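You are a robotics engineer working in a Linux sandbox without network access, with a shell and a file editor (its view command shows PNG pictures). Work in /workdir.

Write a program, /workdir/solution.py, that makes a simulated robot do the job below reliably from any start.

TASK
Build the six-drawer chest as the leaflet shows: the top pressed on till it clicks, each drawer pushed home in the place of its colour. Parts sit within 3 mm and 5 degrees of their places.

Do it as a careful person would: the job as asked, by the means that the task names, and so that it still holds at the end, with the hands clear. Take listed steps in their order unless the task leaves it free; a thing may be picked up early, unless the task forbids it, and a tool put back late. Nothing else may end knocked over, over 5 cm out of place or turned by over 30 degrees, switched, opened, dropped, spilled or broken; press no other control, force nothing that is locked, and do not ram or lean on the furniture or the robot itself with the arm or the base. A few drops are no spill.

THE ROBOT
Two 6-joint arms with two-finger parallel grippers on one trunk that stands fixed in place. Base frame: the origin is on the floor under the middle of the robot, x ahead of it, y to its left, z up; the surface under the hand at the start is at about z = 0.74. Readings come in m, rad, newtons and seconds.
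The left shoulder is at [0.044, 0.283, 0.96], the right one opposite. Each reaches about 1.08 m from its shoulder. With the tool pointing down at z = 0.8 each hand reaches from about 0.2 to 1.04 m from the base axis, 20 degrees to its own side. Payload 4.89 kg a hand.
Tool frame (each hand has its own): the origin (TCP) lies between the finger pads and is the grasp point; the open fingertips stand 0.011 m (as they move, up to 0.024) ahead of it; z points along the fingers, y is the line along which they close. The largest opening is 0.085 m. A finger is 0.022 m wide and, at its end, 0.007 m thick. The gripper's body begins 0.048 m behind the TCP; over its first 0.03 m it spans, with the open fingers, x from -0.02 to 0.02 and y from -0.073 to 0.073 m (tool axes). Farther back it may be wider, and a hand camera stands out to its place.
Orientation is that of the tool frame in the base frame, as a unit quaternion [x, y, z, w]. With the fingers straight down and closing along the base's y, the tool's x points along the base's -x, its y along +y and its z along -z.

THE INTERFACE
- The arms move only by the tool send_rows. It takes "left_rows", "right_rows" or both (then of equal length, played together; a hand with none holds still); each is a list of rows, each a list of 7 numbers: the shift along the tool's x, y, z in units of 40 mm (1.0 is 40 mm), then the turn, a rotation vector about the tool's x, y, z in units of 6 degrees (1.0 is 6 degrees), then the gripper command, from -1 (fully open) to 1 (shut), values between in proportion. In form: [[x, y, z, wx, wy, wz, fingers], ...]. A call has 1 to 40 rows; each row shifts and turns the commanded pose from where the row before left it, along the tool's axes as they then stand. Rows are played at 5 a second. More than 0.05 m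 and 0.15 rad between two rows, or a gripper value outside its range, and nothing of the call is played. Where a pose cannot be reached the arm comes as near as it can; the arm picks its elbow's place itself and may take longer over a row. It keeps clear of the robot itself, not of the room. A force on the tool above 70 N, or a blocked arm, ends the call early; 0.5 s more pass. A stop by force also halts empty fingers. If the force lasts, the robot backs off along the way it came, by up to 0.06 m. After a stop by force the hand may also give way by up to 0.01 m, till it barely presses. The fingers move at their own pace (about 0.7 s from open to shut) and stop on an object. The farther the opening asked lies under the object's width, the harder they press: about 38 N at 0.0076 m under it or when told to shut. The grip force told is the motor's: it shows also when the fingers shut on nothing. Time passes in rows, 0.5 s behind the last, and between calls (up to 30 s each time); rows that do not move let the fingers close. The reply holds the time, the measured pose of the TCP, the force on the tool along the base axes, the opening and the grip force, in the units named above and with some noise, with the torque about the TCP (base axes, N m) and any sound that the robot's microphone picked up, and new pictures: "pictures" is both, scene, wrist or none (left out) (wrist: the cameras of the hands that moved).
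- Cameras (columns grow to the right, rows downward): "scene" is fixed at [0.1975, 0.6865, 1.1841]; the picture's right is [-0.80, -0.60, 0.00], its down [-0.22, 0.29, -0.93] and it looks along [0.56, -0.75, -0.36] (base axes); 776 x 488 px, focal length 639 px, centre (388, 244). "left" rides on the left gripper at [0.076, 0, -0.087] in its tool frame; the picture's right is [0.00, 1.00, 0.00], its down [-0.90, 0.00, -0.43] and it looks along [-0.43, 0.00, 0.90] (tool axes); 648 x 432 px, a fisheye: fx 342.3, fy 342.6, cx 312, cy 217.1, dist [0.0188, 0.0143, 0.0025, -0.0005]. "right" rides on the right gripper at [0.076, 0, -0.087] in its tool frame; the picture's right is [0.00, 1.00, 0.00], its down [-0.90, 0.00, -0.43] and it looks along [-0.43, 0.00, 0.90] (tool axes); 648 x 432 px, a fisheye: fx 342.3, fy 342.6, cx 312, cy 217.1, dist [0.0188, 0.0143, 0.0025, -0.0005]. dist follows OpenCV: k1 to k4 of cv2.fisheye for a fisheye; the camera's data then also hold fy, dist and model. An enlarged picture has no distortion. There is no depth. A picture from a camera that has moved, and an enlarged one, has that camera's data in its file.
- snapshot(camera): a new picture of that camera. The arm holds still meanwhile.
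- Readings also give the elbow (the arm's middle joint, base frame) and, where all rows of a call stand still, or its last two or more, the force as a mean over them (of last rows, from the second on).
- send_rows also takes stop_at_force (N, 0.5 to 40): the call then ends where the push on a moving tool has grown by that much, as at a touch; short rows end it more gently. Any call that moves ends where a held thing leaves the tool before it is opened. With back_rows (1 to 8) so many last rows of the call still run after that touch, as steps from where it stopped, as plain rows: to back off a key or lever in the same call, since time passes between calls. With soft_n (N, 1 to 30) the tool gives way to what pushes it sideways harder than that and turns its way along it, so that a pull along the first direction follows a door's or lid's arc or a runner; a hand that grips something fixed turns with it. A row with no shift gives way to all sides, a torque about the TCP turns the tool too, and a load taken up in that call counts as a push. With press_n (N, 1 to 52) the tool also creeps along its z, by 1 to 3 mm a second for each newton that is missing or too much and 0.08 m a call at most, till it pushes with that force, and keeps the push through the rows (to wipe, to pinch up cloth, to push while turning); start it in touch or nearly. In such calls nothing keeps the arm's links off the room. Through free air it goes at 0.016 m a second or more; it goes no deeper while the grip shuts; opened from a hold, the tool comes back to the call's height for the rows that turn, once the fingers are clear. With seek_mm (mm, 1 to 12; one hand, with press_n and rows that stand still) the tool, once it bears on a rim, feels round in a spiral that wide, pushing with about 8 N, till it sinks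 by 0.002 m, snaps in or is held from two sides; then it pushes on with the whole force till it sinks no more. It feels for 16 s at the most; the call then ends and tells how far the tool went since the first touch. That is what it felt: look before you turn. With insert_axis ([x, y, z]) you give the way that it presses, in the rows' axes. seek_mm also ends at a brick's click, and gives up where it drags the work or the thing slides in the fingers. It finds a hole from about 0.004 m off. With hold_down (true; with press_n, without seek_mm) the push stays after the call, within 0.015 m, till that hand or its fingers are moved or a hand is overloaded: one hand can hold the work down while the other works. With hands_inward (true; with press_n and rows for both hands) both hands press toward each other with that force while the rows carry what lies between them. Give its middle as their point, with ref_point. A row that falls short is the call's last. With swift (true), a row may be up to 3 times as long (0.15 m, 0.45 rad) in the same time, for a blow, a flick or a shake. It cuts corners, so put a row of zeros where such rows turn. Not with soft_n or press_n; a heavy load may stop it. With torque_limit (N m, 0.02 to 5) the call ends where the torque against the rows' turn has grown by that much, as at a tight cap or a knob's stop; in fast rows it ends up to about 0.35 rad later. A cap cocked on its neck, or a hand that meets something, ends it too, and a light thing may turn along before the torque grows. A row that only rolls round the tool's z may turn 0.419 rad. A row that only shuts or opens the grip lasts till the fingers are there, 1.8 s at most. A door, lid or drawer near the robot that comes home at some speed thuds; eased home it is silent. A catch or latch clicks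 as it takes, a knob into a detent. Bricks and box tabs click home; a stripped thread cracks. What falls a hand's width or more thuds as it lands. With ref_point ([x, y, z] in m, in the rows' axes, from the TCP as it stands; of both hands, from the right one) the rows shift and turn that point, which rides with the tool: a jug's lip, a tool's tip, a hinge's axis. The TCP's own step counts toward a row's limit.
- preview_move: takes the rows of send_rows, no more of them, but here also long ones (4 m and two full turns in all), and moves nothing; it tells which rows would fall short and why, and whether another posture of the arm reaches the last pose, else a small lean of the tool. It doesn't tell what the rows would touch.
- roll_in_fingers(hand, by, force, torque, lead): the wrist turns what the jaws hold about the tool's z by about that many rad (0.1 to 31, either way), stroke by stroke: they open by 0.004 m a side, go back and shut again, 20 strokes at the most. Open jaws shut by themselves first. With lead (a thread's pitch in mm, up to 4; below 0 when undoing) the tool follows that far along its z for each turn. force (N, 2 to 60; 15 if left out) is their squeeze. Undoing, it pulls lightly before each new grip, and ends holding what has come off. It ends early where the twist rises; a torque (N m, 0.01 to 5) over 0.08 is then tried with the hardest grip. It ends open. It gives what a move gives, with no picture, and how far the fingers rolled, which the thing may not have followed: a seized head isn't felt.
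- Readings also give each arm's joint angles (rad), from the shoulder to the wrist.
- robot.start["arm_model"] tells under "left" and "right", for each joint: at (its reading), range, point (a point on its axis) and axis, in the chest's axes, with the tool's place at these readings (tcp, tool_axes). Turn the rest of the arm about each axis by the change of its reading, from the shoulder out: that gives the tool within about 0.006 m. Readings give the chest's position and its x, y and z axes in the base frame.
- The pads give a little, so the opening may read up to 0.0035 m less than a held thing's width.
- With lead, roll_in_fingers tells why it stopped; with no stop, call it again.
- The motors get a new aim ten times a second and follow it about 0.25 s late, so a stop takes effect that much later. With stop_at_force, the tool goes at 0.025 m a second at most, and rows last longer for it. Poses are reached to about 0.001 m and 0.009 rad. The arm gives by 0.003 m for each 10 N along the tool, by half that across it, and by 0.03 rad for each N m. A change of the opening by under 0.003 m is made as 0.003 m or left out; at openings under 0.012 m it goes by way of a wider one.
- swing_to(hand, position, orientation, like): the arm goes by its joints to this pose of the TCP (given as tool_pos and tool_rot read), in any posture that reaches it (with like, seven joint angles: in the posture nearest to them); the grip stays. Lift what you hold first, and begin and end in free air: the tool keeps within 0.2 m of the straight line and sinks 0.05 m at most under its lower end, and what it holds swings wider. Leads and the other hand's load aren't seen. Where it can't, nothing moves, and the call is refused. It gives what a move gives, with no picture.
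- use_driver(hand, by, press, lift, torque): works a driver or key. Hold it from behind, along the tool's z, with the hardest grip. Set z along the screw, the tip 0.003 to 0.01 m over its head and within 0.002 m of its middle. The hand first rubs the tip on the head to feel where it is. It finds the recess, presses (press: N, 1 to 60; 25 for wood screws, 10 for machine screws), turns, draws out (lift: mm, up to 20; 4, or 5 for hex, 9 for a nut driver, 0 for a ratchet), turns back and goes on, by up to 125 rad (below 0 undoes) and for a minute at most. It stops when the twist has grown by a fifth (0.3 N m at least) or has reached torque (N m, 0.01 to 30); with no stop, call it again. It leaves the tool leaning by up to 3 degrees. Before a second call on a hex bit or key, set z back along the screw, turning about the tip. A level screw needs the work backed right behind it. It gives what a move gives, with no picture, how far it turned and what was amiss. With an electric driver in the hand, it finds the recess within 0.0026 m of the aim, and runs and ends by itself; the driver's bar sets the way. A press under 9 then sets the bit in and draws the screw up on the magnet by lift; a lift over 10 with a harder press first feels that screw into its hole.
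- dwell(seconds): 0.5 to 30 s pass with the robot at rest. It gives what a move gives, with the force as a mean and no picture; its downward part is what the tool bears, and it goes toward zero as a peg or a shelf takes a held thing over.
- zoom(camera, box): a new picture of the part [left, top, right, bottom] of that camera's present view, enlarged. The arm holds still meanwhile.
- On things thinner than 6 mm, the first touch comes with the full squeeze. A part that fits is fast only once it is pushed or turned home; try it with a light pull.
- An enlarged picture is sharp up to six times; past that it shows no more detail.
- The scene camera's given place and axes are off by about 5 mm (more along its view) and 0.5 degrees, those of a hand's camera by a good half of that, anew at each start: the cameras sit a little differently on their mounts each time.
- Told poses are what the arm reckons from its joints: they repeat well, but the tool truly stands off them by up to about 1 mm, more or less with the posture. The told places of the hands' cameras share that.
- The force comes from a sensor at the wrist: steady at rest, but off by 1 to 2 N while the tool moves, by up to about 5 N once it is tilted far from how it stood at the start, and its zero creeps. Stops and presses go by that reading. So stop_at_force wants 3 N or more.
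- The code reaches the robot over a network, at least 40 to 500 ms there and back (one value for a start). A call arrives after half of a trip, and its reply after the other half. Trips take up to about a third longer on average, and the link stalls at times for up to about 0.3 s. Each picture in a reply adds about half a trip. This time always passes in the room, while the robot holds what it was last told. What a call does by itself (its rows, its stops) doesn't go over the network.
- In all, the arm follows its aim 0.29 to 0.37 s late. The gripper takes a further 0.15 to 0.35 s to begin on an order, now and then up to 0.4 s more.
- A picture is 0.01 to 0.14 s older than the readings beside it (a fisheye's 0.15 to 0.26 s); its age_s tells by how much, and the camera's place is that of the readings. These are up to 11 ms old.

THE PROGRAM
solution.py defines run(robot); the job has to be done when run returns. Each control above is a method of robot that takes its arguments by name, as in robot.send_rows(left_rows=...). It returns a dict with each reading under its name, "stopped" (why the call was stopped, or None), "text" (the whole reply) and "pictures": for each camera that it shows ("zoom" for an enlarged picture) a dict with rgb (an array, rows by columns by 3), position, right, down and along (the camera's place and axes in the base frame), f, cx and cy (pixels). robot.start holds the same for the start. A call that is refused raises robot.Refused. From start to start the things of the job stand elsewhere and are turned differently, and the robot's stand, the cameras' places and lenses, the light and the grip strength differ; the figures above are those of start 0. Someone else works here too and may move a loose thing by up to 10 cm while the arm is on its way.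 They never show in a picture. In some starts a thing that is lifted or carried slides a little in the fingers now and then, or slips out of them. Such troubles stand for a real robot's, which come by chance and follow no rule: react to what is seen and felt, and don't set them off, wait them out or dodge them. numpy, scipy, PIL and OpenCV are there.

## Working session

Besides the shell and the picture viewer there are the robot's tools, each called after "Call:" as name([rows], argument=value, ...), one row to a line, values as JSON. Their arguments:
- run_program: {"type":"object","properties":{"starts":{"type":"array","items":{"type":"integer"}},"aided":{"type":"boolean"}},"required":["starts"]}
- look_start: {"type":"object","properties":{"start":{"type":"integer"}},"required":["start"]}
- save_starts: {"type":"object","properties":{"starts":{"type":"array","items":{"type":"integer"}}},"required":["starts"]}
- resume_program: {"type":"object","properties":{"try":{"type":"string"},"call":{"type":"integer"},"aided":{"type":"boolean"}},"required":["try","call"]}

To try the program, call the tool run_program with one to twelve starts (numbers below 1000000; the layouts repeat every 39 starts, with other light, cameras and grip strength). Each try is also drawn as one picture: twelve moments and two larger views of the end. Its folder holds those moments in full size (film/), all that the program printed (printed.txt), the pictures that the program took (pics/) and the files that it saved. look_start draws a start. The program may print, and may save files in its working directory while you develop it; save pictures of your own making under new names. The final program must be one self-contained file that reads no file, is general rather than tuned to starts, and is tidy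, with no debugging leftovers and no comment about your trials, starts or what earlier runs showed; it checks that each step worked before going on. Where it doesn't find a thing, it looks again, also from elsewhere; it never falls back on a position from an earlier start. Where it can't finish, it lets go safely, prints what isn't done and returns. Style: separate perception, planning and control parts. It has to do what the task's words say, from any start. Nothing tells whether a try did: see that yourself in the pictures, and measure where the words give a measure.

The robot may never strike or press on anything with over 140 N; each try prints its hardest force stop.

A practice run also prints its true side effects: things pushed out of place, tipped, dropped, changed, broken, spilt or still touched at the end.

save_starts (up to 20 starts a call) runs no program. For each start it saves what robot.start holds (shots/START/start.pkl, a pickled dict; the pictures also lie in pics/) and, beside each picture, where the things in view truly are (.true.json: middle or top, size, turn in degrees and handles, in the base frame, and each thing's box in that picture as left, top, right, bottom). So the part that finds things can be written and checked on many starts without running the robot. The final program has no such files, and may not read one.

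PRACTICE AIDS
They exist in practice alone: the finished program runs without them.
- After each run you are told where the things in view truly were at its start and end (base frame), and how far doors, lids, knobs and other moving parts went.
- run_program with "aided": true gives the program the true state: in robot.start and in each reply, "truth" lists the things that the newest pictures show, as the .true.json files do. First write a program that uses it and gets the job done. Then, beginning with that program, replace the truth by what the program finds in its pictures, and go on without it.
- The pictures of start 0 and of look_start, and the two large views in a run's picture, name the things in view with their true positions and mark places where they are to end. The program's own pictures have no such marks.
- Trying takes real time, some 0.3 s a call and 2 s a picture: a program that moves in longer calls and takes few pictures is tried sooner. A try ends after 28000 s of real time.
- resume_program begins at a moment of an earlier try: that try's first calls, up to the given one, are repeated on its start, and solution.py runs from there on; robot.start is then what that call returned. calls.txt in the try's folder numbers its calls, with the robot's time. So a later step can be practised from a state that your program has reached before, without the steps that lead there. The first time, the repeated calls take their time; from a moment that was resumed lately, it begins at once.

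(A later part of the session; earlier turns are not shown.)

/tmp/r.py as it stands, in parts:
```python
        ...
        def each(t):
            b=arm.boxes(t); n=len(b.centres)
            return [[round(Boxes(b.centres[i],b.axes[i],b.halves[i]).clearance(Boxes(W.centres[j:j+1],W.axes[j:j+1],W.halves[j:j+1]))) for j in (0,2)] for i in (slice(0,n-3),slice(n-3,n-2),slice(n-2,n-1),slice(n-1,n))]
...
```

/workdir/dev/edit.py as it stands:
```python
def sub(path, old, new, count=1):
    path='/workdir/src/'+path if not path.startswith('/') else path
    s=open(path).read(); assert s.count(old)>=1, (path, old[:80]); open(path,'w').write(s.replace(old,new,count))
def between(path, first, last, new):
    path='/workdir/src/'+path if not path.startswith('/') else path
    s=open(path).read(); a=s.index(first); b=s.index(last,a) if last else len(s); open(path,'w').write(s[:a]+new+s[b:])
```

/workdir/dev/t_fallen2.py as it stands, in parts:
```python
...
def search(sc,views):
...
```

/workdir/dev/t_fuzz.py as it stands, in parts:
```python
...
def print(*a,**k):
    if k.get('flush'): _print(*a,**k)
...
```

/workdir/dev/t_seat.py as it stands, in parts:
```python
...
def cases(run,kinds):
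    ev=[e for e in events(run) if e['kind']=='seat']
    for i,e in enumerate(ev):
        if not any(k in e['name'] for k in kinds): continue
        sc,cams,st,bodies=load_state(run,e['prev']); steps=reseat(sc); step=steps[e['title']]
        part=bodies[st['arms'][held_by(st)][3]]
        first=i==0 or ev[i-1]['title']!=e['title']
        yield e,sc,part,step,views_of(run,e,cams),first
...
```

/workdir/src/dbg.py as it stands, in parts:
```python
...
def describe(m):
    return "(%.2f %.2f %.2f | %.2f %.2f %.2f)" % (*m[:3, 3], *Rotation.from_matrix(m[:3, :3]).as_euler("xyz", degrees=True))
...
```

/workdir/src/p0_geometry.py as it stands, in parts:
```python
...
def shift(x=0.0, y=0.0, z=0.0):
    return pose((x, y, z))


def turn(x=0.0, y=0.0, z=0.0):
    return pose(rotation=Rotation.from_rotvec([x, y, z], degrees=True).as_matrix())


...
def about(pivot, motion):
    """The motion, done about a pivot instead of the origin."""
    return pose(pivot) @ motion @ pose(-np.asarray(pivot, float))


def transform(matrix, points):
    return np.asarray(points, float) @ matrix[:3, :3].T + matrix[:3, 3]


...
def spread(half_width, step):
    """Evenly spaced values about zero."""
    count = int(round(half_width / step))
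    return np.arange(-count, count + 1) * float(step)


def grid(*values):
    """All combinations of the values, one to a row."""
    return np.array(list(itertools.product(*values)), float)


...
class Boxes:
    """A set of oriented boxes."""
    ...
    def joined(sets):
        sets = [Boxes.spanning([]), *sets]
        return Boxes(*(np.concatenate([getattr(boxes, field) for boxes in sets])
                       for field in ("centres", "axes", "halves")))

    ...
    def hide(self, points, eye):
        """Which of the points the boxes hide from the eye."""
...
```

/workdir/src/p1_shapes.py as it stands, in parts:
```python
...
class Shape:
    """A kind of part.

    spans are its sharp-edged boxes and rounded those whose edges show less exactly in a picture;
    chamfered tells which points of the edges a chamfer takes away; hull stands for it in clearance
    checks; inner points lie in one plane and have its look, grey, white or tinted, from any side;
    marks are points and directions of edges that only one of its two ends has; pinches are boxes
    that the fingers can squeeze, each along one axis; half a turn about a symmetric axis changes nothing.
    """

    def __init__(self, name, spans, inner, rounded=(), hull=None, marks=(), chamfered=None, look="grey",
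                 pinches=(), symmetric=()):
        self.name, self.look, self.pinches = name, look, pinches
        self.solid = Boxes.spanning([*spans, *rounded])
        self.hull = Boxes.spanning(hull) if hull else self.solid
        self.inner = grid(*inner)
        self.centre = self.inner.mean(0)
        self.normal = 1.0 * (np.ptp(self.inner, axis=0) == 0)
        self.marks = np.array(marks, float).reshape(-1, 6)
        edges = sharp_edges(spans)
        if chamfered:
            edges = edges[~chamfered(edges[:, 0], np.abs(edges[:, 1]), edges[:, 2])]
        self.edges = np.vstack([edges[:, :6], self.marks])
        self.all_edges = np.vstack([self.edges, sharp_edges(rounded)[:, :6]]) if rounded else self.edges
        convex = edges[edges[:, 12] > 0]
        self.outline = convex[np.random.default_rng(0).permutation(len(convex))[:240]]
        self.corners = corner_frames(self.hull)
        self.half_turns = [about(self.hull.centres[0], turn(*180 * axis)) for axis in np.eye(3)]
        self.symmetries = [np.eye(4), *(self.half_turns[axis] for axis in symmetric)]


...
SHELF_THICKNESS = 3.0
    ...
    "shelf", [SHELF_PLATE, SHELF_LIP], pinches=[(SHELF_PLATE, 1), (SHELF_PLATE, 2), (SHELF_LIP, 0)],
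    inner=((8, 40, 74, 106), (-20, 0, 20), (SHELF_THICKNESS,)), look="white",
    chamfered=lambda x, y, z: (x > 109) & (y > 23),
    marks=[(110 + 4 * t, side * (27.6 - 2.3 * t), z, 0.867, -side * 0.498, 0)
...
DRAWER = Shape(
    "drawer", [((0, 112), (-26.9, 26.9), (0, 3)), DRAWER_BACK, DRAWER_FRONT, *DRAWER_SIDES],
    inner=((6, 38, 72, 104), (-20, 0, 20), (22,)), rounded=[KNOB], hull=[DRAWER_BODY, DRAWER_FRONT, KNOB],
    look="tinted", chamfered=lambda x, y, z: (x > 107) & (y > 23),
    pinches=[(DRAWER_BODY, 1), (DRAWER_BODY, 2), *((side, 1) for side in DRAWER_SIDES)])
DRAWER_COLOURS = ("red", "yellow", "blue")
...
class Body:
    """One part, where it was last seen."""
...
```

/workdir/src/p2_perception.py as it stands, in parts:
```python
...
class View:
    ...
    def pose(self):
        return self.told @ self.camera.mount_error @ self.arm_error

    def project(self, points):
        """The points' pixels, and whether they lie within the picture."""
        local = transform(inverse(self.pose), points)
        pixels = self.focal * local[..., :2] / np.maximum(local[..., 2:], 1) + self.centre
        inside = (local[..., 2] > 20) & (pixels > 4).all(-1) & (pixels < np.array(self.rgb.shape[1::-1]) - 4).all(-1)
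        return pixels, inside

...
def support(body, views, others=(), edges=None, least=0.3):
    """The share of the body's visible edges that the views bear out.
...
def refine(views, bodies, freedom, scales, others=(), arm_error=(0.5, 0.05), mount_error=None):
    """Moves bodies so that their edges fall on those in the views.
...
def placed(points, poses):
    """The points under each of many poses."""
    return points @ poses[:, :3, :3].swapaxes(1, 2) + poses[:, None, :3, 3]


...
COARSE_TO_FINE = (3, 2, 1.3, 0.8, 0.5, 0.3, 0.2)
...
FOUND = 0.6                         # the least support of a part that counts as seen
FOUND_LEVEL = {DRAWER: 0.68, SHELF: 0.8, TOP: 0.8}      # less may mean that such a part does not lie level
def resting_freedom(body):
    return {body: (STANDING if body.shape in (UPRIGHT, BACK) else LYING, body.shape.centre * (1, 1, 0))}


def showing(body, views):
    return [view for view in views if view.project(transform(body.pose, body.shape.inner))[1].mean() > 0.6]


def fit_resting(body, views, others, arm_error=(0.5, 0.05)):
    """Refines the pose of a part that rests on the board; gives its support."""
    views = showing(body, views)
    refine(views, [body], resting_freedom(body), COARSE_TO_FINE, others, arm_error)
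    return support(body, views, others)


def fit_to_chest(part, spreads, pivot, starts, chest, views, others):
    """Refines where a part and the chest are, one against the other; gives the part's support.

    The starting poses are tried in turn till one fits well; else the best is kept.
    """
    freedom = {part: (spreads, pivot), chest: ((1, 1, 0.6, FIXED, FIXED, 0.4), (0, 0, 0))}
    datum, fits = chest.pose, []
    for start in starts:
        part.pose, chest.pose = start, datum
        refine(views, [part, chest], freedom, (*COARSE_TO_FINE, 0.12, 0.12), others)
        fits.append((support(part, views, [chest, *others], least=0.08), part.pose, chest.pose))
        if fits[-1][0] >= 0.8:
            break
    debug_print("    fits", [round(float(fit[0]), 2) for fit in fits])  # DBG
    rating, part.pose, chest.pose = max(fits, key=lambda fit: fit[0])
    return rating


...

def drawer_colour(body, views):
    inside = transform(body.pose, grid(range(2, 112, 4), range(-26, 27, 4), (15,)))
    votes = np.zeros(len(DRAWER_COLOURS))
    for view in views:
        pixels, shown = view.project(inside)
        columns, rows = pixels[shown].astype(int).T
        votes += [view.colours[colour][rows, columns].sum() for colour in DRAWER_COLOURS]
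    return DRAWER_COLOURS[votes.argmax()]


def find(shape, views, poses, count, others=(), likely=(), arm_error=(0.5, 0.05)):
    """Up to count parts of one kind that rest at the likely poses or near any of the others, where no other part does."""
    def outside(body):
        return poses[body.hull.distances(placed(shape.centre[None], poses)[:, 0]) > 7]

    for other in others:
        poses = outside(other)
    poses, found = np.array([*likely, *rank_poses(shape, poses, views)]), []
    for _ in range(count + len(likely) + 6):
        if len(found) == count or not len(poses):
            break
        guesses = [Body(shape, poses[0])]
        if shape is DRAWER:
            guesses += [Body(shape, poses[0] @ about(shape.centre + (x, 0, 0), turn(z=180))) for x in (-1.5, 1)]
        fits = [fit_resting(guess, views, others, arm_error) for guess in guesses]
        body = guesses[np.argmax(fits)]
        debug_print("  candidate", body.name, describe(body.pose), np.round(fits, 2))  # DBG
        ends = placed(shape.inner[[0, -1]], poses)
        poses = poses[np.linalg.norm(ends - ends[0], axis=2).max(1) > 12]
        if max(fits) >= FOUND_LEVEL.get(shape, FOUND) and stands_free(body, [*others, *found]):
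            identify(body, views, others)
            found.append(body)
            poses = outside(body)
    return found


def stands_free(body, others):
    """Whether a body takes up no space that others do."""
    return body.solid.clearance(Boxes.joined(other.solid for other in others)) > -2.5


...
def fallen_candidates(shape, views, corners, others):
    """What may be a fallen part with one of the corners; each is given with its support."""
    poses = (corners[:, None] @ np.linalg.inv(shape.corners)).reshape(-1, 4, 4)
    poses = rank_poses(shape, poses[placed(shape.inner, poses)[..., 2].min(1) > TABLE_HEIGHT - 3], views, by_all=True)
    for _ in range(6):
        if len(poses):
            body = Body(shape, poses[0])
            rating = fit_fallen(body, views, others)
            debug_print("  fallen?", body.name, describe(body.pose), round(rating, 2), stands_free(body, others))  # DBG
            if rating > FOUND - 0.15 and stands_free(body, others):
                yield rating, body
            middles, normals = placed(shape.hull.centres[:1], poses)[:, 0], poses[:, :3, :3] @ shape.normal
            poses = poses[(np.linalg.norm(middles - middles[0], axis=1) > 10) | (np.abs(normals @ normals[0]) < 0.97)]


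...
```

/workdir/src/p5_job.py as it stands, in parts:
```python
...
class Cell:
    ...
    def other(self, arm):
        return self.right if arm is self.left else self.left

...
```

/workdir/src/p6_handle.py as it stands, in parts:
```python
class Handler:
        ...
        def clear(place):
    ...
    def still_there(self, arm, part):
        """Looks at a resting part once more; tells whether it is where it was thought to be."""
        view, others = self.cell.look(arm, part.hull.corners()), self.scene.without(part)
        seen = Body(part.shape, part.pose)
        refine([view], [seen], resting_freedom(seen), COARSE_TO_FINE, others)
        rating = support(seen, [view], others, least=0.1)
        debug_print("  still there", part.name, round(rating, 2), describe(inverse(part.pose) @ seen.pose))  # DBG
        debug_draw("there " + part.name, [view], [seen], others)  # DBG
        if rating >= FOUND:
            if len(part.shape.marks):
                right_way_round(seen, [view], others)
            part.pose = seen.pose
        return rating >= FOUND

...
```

```bash
cd /workdir; python3 - <<'E'
import sys; sys.path.insert(0,'dev')
from edit import *
# ---- shapes
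sub('p1_shapes.py','''    checks; inner points lie in one plane and have its look, grey, white or tinted, from any side;
    marks are points and directions of edges that only one of its two ends has; pinches are boxes
    that the fingers can squeeze, each along one axis; half a turn about a symmetric axis changes nothing.
    """

    def __init__(self, name, spans, inner, rounded=(), hull=None, marks=(), chamfered=None, look="grey",
                 pinches=(), symmetric=()):
''','''    checks; inner points lie in one plane and have its look, grey, white or tinted, from any side;
    front points still show that look once it is built in; marks are points and directions of edges
    that only one of its two ends has; pinches are boxes that the fingers can squeeze, each along
    one axis; half a turn about a symmetric axis changes nothing.
    """

    def __init__(self, name, spans, inner, rounded=(), hull=None, marks=(), chamfered=None, look="grey",
                 front=((), (), ()), pinches=(), symmetric=()):
''')
sub('p1_shapes.py','''        self.inner = grid(*inner)
''','''        self.inner, self.front = grid(*inner), grid(*front)
''')
sub('p1_shapes.py','''    inner=((8, 40, 74, 106), (-20, 0, 20), (SHELF_THICKNESS,)), look="white",
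''','''    inner=((8, 40, 74, 106), (-20, 0, 20), (SHELF_THICKNESS,)), look="white", front=((0,), spread(20, 5), (-1,)),
''')
sub('p1_shapes.py','''    look="tinted", chamfered=lambda x, y, z: (x > 107) & (y > 23),
''','''    look="tinted", front=((-2.4,), (-24, -16, 16, 24), (6, 16, 26)), chamfered=lambda x, y, z: (x > 107) & (y > 23),
''')
# ---- perception
between('p2_perception.py','def fit_resting(','def fit_to_chest(','''def fit_resting(body, views, others, arm_error=(0.5, 0.05), least=0.3):
    """Refines the pose of a part that rests on the board; gives its support.

    A drawer's two ends are much alike: it has to fit clearly better one way round than the other.
    """
    def fit(start):
        guess = Body(body.shape, start)
        refine(views, [guess], resting_freedom(guess), COARSE_TO_FINE, others, arm_error)
        return support(guess, views, others, least=least), guess.pose

    views, margin = showing(body, views), np.inf
    fits = [fit(body.pose)]
    if body.shape is DRAWER:
        same, opposite, reversal = fits, [], about(DRAWER.centre, turn(z=180))
        for along in (0, -8, 8):
            same += [fit(body.pose @ shift(along))] if along else []
            opposite += [fit(same[0][1] @ reversal @ shift(along + x)) for x in (-1, 1.5)]
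            margin = abs(max(rating for rating, _ in same) - max(rating for rating, _ in opposite))
            if margin > 0.08:
                break
        fits = same + opposite
    debug_print("    resting fits", [round(float(each[0]), 2) for each in fits])  # DBG
    rating, body.pose = max(fits, key=lambda each: each[0])
    return rating * (margin > 0.05)


''')
sub('p2_perception.py','''        guesses = [Body(shape, poses[0])]
        if shape is DRAWER:
            guesses += [Body(shape, poses[0] @ about(shape.centre + (x, 0, 0), turn(z=180))) for x in (-1.5, 1)]
        fits = [fit_resting(guess, views, others, arm_error) for guess in guesses]
        body = guesses[np.argmax(fits)]
        debug_print("  candidate", body.name, describe(body.pose), np.round(fits, 2))  # DBG
        ends = placed(shape.inner[[0, -1]], poses)
        poses = poses[np.linalg.norm(ends - ends[0], axis=2).max(1) > 12]
        if max(fits) >= FOUND_LEVEL.get(shape, FOUND) and stands_free(body, [*others, *found]):
''','''        body = Body(shape, poses[0])
        rating = fit_resting(body, views, others, arm_error)
        debug_print("  candidate", body.name, describe(body.pose), round(rating, 2))  # DBG
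        ends = placed(shape.inner[[0, -1]], poses)
        poses = poses[np.linalg.norm(ends - ends[0], axis=2).max(1) > (12 if attempt >= len(likely) else 0)]
        if rating >= FOUND_LEVEL.get(shape, FOUND) and stands_free(body, [*others, *found]):
''')
sub('p2_perception.py','''    for _ in range(count + len(likely) + 6):''','''    for attempt in range(count + len(likely) + 6):''')
sub('p2_perception.py','''def drawer_colour(body, views):''','''def shows_front(body, view):
    """Whether the front of a shelf or a drawer has its colour in the view; true of the other parts."""
    if not len(body.shape.front):
        return True
    points = transform(body.pose, body.shape.front)
    pixels, inside = view.project(points)
    columns, rows = pixels[inside & ~Boxes.joined([view.blockers, body.solid]).hide(points, view.pose[:3, 3])].astype(int).T
    debug_print("    front", len(rows), view.colours[body.colour if body.shape is DRAWER else body.shape.look][rows, columns].sum())  # DBG
    return 2 * view.colours[body.colour if body.shape is DRAWER else body.shape.look][rows, columns].sum() > max(len(rows), 4)


def drawer_colour(body, views):''')
sub('p6_handle.py','''        refine([view], [seen], resting_freedom(seen), COARSE_TO_FINE, others)
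        rating = support(seen, [view], others, least=0.1)
''','''        rating = fit_resting(seen, [view], others, least=0.1)
''')
E
grep -n "def showing" -A3 src/p2_perception.py
cat > dev/t_front.py <<'E'
exec(open('/workdir/dev/t_seat.py').read().split("if __name__")[0])
OUT=[]
def debug_print(*a):
    if 'front' in a[0]: OUT.append(a[1:])
for run in sys.argv[1:]:
    OUT.clear(); res=[]
    for e,sc,part,step,views,first in cases(run,('drawer','shelf')):
        m=re.search(r'\(([-\d. ]+)\|([-\d. ]+)\) frame \(([-\d. ]+)\|([-\d. ]+)\)',e['line'])
        P=lambda a,b: pose(list(map(float,a.split())),Rotation.from_euler('xyz',list(map(float,b.split())),degrees=True).as_matrix())
        seen=Body(part.shape,P(m[3],m[4])@step.seat@P(m[1],m[2]),part.colour)
        ok=shows_front(seen,views[0]); res.append(f"{e['name'][0]}{OUT[-1][1]}/{OUT[-1][0]}"+('' if ok else '!!'))
    print(run,' '.join(res))
E
OMP_NUM_THREADS=1 python3 dev/t_front.py 015_start{3,4,5,6,7,8,9,10,11,12,13} 018_start1 2>&1 | tail -20
```

```text
329:def showing(body, views):
330-    return [view for view in views if view.project(transform(body.pose, body.shape.inner))[1].mean() > 0.6]
331-
332-
Traceback (most recent call last):
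  File "/workdir/dev/t_front.py", line 11, in <module>
    ok=shows_front(seen,views[0]); res.append(f"{e['name'][0]}{OUT[-1][1]}/{OUT[-1][0]}"+('' if ok else '!!'))
                        ~~~~~^^^
IndexError: list index out of range
```

```bash
cd /workdir && ls && wc -l src/*.py
```

```text
dev
pics
runs
shots
solution.py
src
start0
    68 src/dbg.py
   158 src/p0_geometry.py
   220 src/p1_shapes.py
   578 src/p2_perception.py
   420 src/p3_planning.py
   139 src/p4_control.py
   225 src/p5_job.py
   255 src/p6_handle.py
   273 src/p7_build.py
  2336 total
```

```bash
cd /workdir && cat src/p0_geometry.py src/p1_shapes.py
```

```text
"""Builds the six-drawer chest from its kit, in the order of the leaflet.

Lengths are in millimetres, angles in degrees, forces in newtons. A pose is a 4x4 matrix in the
robot's base frame unless it is said to be relative to something else.

The parts of the program: geometry, the kit's and the gripper's shapes, perception, planning,
control, and the job itself.
"""
import contextlib
import copy
import functools
import itertools
from dataclasses import dataclass

import cv2
import numpy as np
from scipy.spatial.transform import Rotation


class Trouble(Exception):
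    """A step did not work; the message says what was seen or felt."""


class Lost(Trouble):
    """The part is no longer in the fingers."""

    def __init__(self, part, hand, taken_from):
        super().__init__(f"the {part.name} slipped out of the {hand} hand")
        self.part, self.taken_from = part, taken_from


# ======================================================================================
# Geometry
# ======================================================================================

def pose(position=(0, 0, 0), rotation=np.eye(3)):
    matrix = np.eye(4)
    matrix[:3, :3], matrix[:3, 3] = rotation, position
    return matrix


def shift(x=0.0, y=0.0, z=0.0):
    return pose((x, y, z))


def turn(x=0.0, y=0.0, z=0.0):
    return pose(rotation=Rotation.from_rotvec([x, y, z], degrees=True).as_matrix())


def inverse(matrix):
    return pose(-matrix[:3, 3] @ matrix[:3, :3], matrix[:3, :3].T)


def about(pivot, motion):
    """The motion, done about a pivot instead of the origin."""
    return pose(pivot) @ motion @ pose(-np.asarray(pivot, float))


def transform(matrix, points):
    return np.asarray(points, float) @ matrix[:3, :3].T + matrix[:3, 3]


def offset(start, end):
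    """The shift and the rotation vector from one pose to another, in the axes of the first."""
    step = inverse(start) @ end
    return step[:3, 3], Rotation.from_matrix(step[:3, :3]).as_rotvec(degrees=True)


def unit(vectors):
    return vectors / (np.linalg.norm(vectors, axis=-1, keepdims=True) + 1e-9)


def heading(matrix):
    return np.degrees(np.arctan2(matrix[1, 0], matrix[0, 0]))


def wrap(angle):
    return (angle + 180) % 360 - 180


def spread(half_width, step):
    """Evenly spaced values about zero."""
    count = int(round(half_width / step))
    return np.arange(-count, count + 1) * float(step)


def grid(*values):
    """All combinations of the values, one to a row."""
    return np.array(list(itertools.product(*values)), float)


def tool_pose(point, yaw, pitch):
    """Fingers down at the point, leaning by pitch toward the direction yaw and closing across it."""
    return pose(point) @ turn(z=yaw) @ turn(y=180 - pitch)


CORNER_SIGNS = grid((-1, 1), (-1, 1), (-1, 1))


class Boxes:
    """A set of oriented boxes."""

    def __init__(self, centres, axes, halves):
        self.centres, self.axes, self.halves = centres, axes, halves

    @staticmethod
    def spanning(spans):
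        """Boxes given by their x, y and z ranges."""
        spans = np.array(spans, float).reshape(-1, 3, 2)
        return Boxes(spans.mean(2), np.tile(np.eye(3), (len(spans), 1, 1)), np.ptp(spans, axis=2) / 2)

    @staticmethod
    def joined(sets):
        sets = [Boxes.spanning([]), *sets]
        return Boxes(*(np.concatenate([getattr(boxes, field) for boxes in sets])
                       for field in ("centres", "axes", "halves")))

    def at(self, matrix):
        return Boxes(transform(matrix, self.centres), matrix[:3, :3] @ self.axes, self.halves)

    def corners(self):
        reach = np.einsum("nij,nkj->nki", self.axes, self.halves[:, None] * CORNER_SIGNS)
        return (self.centres[:, None] + reach).reshape(-1, 3)

    def distances(self, points):
        """A lower bound on how far each point lies outside all the boxes."""
        local = np.einsum("mij,nmi->nmj", self.axes, points[:, None] - self.centres)
        return (np.abs(local) - self.halves).max(2).min(1)

    def hide(self, points, eye):
        """Which of the points the boxes hide from the eye."""
        hidden = np.zeros(len(points), bool)
        rays = points - eye
        for centre, axes, half in zip(self.centres, self.axes, self.halves - 0.04):
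            origin = (eye - centre) @ axes
            pace = 1 / (axes.T @ rays.T + 1e-9)
            first, second = (-half - origin)[:, None] * pace, (half - origin)[:, None] * pace
            enter, leave = np.minimum(first, second).max(0), np.maximum(first, second).min(0)
            hidden |= (enter < leave) & (enter > 0) & (enter < 1)
        return hidden

    def clearance(self, other, enough=60.0):
        """A lower bound on the distance to other boxes, by separating axes; negative on overlap."""
        between = other.centres[None] - self.centres[:, None]
        along = np.abs(np.einsum("mij,nmi->nmj", other.axes, between)) - other.halves
        near = along.max(2, initial=-np.inf) - np.linalg.norm(self.halves, axis=1)[:, None] < enough
        mine, theirs = np.nonzero(near)
        if not len(mine):
            return enough
        own, foreign = self.axes[mine].swapaxes(1, 2), other.axes[theirs].swapaxes(1, 2)
        crossed = np.cross(own[:, :, None], foreign[:, None]).reshape(-1, 9, 3)
        axes = np.concatenate([own, foreign, crossed], 1)
        length = np.linalg.norm(axes, axis=2)
        gaps = (np.abs(axes @ between[mine, theirs][..., None])
                - np.abs(axes @ self.axes[mine]) @ self.halves[mine][..., None]
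                - np.abs(axes @ other.axes[theirs]) @ other.halves[theirs][..., None])[..., 0]
        gaps = np.where(length > 1e-3, gaps / np.maximum(length, 1e-3), -np.inf)
        return min(gaps.max(1).min(), enough)
# ======================================================================================
# Shapes of the kit's parts and of the gripper
# ======================================================================================

def sharp_edges(spans, step=2.0):
    """Points along the edges of a union of boxes.

    Each row holds a point, the edge's direction, the normals of the two faces that meet there,
    and 1 where the edge is convex.
    """
    spans = np.sort(np.array(spans, float), axis=2)
    low, high = spans[..., 0], spans[..., 1]
    axes = np.eye(3)
    rows = []
    for span, axis, ends in itertools.product(spans, range(3), itertools.product((0, 1), repeat=2)):
        across = [(axis + 1) % 3, (axis + 2) % 3]
        count = int(np.ptp(span[axis]) / step)
        points = np.zeros((count, 3))
        points[:, axis] = span[axis, 0] + (np.arange(count) + 0.5) / max(count, 1) * np.ptp(span[axis])
        points[:, across] = span[across, ends]
        sides = np.array([(a * axes[across[0]], b * axes[across[1]]) for a in (-1, 1) for b in (-1, 1)])
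        probes = (points[:, None] + 0.03 * sides.sum(1))[:, :, None]
        filled = ((probes > low) & (probes < high)).all(3).any(2)
        for point, quarters in zip(points, filled):
            if quarters.sum() == 1:
                rows.append([*point, *axes[axis], *-sides[quarters.argmax()].ravel(), 1])
            elif quarters.sum() == 3:
                rows.append([*point, *axes[axis], *sides[quarters.argmin()].ravel(), 0])
    return np.unique(np.round(rows, 3), axis=0)


def both_sides(spans):
    """The boxes and their mirror images across y = 0."""
    return [(x, (side * y[0], side * y[1]), z) for x, y, z in spans for side in (-1, 1)]


def corner_frames(boxes):
    """A pose at each corner of the boxes' larger faces, with x and y along the two edges."""
    frames = []
    for centre, half, signs in ((*box, signs) for box in zip(boxes.centres, boxes.halves) for signs in CORNER_SIGNS):
        for first, second in itertools.permutations(-np.diag(signs)[half > 14], 2):
            frames.append(pose(centre + signs * half, np.array([first, second, np.cross(first, second)]).T))
    return np.array(frames)


class Shape:
    """A kind of part.

    spans are its sharp-edged boxes and rounded those whose edges show less exactly in a picture;
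    chamfered tells which points of the edges a chamfer takes away; hull stands for it in clearance
    checks; inner points lie in one plane and have its look, grey, white or tinted, from any side;
    front points still show that look once it is built in; marks are points and directions of edges
    that only one of its two ends has; pinches are boxes that the fingers can squeeze, each along
    one axis; half a turn about a symmetric axis changes nothing.
    """

    def __init__(self, name, spans, inner, rounded=(), hull=None, marks=(), chamfered=None, look="grey",
                 front=((), (), ()), pinches=(), symmetric=()):
        self.name, self.look, self.pinches = name, look, pinches
        self.solid = Boxes.spanning([*spans, *rounded])
        self.hull = Boxes.spanning(hull) if hull else self.solid
        self.inner, self.front = grid(*inner), grid(*front)
        self.centre = self.inner.mean(0)
        self.normal = 1.0 * (np.ptp(self.inner, axis=0) == 0)
        self.marks = np.array(marks, float).reshape(-1, 6)
        edges = sharp_edges(spans)
        if chamfered:
            edges = edges[~chamfered(edges[:, 0], np.abs(edges[:, 1]), edges[:, 2])]
        self.edges = np.vstack([edges[:, :6], self.marks])
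        self.all_edges = np.vstack([self.edges, sharp_edges(rounded)[:, :6]]) if rounded else self.edges
        convex = edges[edges[:, 12] > 0]
        self.outline = convex[np.random.default_rng(0).permutation(len(convex))[:240]]
        self.corners = corner_frames(self.hull)
        self.half_turns = [about(self.hull.centres[0], turn(*180 * axis)) for axis in np.eye(3)]
        self.symmetries = [np.eye(4), *(self.half_turns[axis] for axis in symmetric)]


TABLE_HEIGHT = 740.0
BOARD_THICKNESS = 12.0
FLOOR = 10.0                        # top of the frame's base
POST_TOP = 130.0
POST_ROWS = (-65.8, 0.0, 65.8)
FRONT = -61.35                      # face of the front posts
COLUMNS = (32.9, -32.9)             # middles of the left and the right opening
RIB_TOPS = (48.0, 89.0)
SHELF_THICKNESS = 3.0
LIP = 5.0                           # hangs down from a shelf's front edge
RISER_HEIGHT = 12.0                 # shelves lie this high above the kit's board
RACK_HEIGHT = 20.0


def frame_shape():
    """The frame; its origin is under the middle of its base, and x points to its back."""
    posts, mouth = (FLOOR, POST_TOP), (FLOOR, POST_TOP - 2)
    base = ((-61.3, 61.3), (-79.8, 79.8), (0, FLOOR))
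    spans, hull = [base], [base]
    for y, (outer, wide, narrow, inner) in itertools.product(
            POST_ROWS, ((FRONT, -52.7, -51.9, -45.85), (52.35, 49.7, 48.85, 42.85))):
        hull.append(((outer, inner), (y - 4.5, y + 4.5), posts))
        spans += [((outer, wide), (y - 4.5, y + 4.5), posts), ((wide, narrow), (y - 2.92, y + 2.92), mouth)]
        for side in (-1, 1):
            spans += [((wide, inner), (y + side * 2.92, y + side * 4.5), posts),
                      ((narrow, inner), (y + side * 2.07, y + side * 2.92), mouth)]
    spans += both_sides([((48.35, 61.35), (75.75, 79.8), posts), ((48.35, 52.55), (70.3, 75.75), posts),
                         ((56.65, 61.35), (70.3, 75.75), posts)])
    pins_and_blocks = both_sides([((-59.8, -54.8), (63.3, 68.3), (POST_TOP, POST_TOP + 8)),
                                  ((-71, -62), (68, 89), (0, 8)), ((-62, -50), (80.3, 89), (0, 8)),
                                  ((62, 71), (68, 89), (0, 8)), ((50, 62), (80.3, 89), (0, 8))])
    hull += both_sides([((48.35, 61.35), (70.3, 79.8), posts)]) + pins_and_blocks
    return Shape("frame", spans, ((-45, 0, 45), (-55, -25, 25, 55), (FLOOR,)), pins_and_blocks, hull)


FRAME = frame_shape()

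# The two kinds of plate have their origin in the middle of the lower edge and x along it.
UPRIGHT_BODY = ((-44, 44), (-4.5, 4.5), (1.3, 118))
UPRIGHT = Shape(
    "upright",
    [UPRIGHT_BODY, ((-50, 50), (-1.5, 1.5), (1.3, 118)),
     *(((-42.5, 42.5), (-9.5, 9.5), (z - 4.3, z - 1.8)) for z in (38, 79)),
     *(((-41, 41), (-8.1, 8.1), (z - 1.8, z)) for z in (38, 79))],
    inner=((-38, 0, 38), (0,), (50, 85, 112)), rounded=[((-48, 48), (-0.5, 0.5), (0, 1.3))],
    chamfered=lambda x, y, z: (y < 9) & (y > 4.4) & np.isclose(z % 41, 36.2), symmetric=[2],
    pinches=[(UPRIGHT_BODY, 1), (((-41, 41), (-9.5, 9.5), (33.7, 79)), 2)])
BACK_SHEET = ((-75.5, 75.5), (-1.5, 1.5), (0, 118))
BACK = Shape("back sheet", [BACK_SHEET], inner=((-65, 0, 65), (0,), (50, 85, 112)),
             pinches=[(BACK_SHEET, 1)], symmetric=[0, 1, 2])

TOP_PLATE, HANDLE = ((-61.4, 61.4), (-79.8, 79.8), (0, 3)), ((-8.4, 5.6), (-40, 40), (26, 36))
TOP = Shape(
    "top", [TOP_PLATE], inner=((-50, 0, 50), (-68, -30, 30, 68), (3,)),
    rounded=[HANDLE, *both_sides([((-6.4, 3.6), (27, 37), (3, 26))])], pinches=[(HANDLE, 0), (TOP_PLATE, 2)],
    marks=[(-57.3 + 3 * np.cos(a), y + 3 * np.sin(a), z, -np.sin(a), np.cos(a), 0)
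           for y in (-65.8, 65.8) for z in (0, 3) for a in np.radians(np.arange(0, 360, 30))])

# Shelves and drawers have their origin at the lower front edge of what slides in, and x to the back.
SHELF_PLATE, SHELF_LIP = ((0, 114), (-27.6, 27.6), (0, SHELF_THICKNESS)), ((0, 2), (-27.6, 27.6), (-LIP, 0))
SHELF = Shape(
    "shelf", [SHELF_PLATE, SHELF_LIP], pinches=[(SHELF_PLATE, 1), (SHELF_PLATE, 2), (SHELF_LIP, 0)],
    inner=((8, 40, 74, 106), (-20, 0, 20), (SHELF_THICKNESS,)), look="white", front=((0,), spread(20, 5), (-1,)),
    chamfered=lambda x, y, z: (x > 109) & (y > 23),
    marks=[(110 + 4 * t, side * (27.6 - 2.3 * t), z, 0.867, -side * 0.498, 0)
           for side in (-1, 1) for z in (0, SHELF_THICKNESS) for t in (0.35, 0.5, 0.65)])
KNOB = ((-18.4, -2.4), (-9, 9), (13, 23))
DRAWER_BODY, DRAWER_FRONT = ((0, 112), (-26.9, 26.9), (0, 30)), ((-2.4, 0), (-29.75, 29.75), (0, 36))
DRAWER_BACK, DRAWER_SIDES = ((106, 112), (-26.9, 26.9), (3, 30)), both_sides([((0, 106), (24.4, 26.9), (3, 30))])
DRAWER = Shape(
    "drawer", [((0, 112), (-26.9, 26.9), (0, 3)), DRAWER_BACK, DRAWER_FRONT, *DRAWER_SIDES],
    inner=((6, 38, 72, 104), (-20, 0, 20), (22,)), rounded=[KNOB], hull=[DRAWER_BODY, DRAWER_FRONT, KNOB],
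    look="tinted", front=((-2.4,), (-24, -16, 16, 24), (6, 16, 26)), chamfered=lambda x, y, z: (x > 107) & (y > 23),
    pinches=[(DRAWER_BODY, 1), (DRAWER_BODY, 2), *((side, 1) for side in DRAWER_SIDES)])
DRAWER_COLOURS = ("red", "yellow", "blue")
KIT = {DRAWER: 6, UPRIGHT: 3, BACK: 1, TOP: 1, SHELF: 4}

# The board, the racks and the risers, relative to the parts that come on them.
STANDS = {FRAME: [((-231, 109), (-430, 430), (-BOARD_THICKNESS, 0))],
          UPRIGHT: both_sides([((-30, 30), (5, 15), (0, RACK_HEIGHT))]),
          BACK: both_sides([((-41, 41), (2, 12), (0, RACK_HEIGHT))]),
          SHELF: [((18, 102), (-17, 17), (-RISER_HEIGHT, 0))]}
# The leaflet leans back on a stand; this is the space around it, relative to its drawing of the finished chest.
LEAFLET = Boxes.spanning([((-42, 150), (-250, 190), (-70, 285))]).at(turn(y=28))


@dataclass(eq=False)
class Body:
    """One part, where it was last seen."""
    shape: Shape
    pose: np.ndarray
    colour: str = "grey"
    seat: np.ndarray = None         # its place relative to the frame, once it is built in

    @property
    def name(self):
        return self.shape.name if self.colour == "grey" else f"{self.colour} {self.shape.name}"

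    @property
    def centre(self):
        return transform(self.pose, self.shape.centre)

    @property
    def hull(self):
        return self.shape.hull.at(self.pose)

    @property
    def solid(self):
        return self.shape.solid.at(self.pose)


def assembled(parts):
    """The shape of the frame with parts built in; of theirs, it has the edges that have no play."""
    shape = copy.copy(FRAME)
    shape.solid = Boxes.joined([FRAME.solid, *(part.shape.solid.at(part.seat) for part in parts)])
    for part in parts:
        if part.shape in (TOP, SHELF):
            edges = part.shape.edges[part.shape.edges[:, 4] > 0.999]
            shape.edges = np.vstack([shape.edges, edges + (*part.seat[:3, 3], 0, 0, 0)])
    return shape


FULL_OPENING = 85.2


def fingertip(opening):
    """How far the fingertips stand ahead of the TCP; they swing on links of 57 mm."""
    return 57 * np.sqrt(1 - (opening / 114 - 0.096) ** 2) - 32.2


def gripper_boxes(opening):
    """The gripper with its camera and the wrist behind it, in the tool frame."""
    inner, tip = opening / 2, fingertip(opening)
    width = np.interp(opening, (0, 21, 59, 85), (63, 66, 70, 76))
    fingers = both_sides([((-11, 11), (inner, inner + 7.5), (tip - 6, tip)),
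                          ((-11, 11), (inner, inner + 13.5), (tip - 38, tip - 6)),
                          ((-15, 15), (inner, inner + 22), (tip - 45, tip - 38)),
                          ((-20, 20), (inner, inner + 34), (-48, tip - 45))])
    return Boxes.spanning(fingers + [
        ((-20, 20), (-width, width), (-78, -48)), ((-32, 32), (-width, width), (-103, -78)),
        ((-40, 40), (-40, 40), (-182, -103)), ((-60, 60), (-60, 60), (-302, -182)),
        ((-58, -33), (-19, 19), (-122, -82)),
        ((63, 102), (-16, 16), (-118, -81)), ((30, 63), (-16, 16), (-118, -97))])
```

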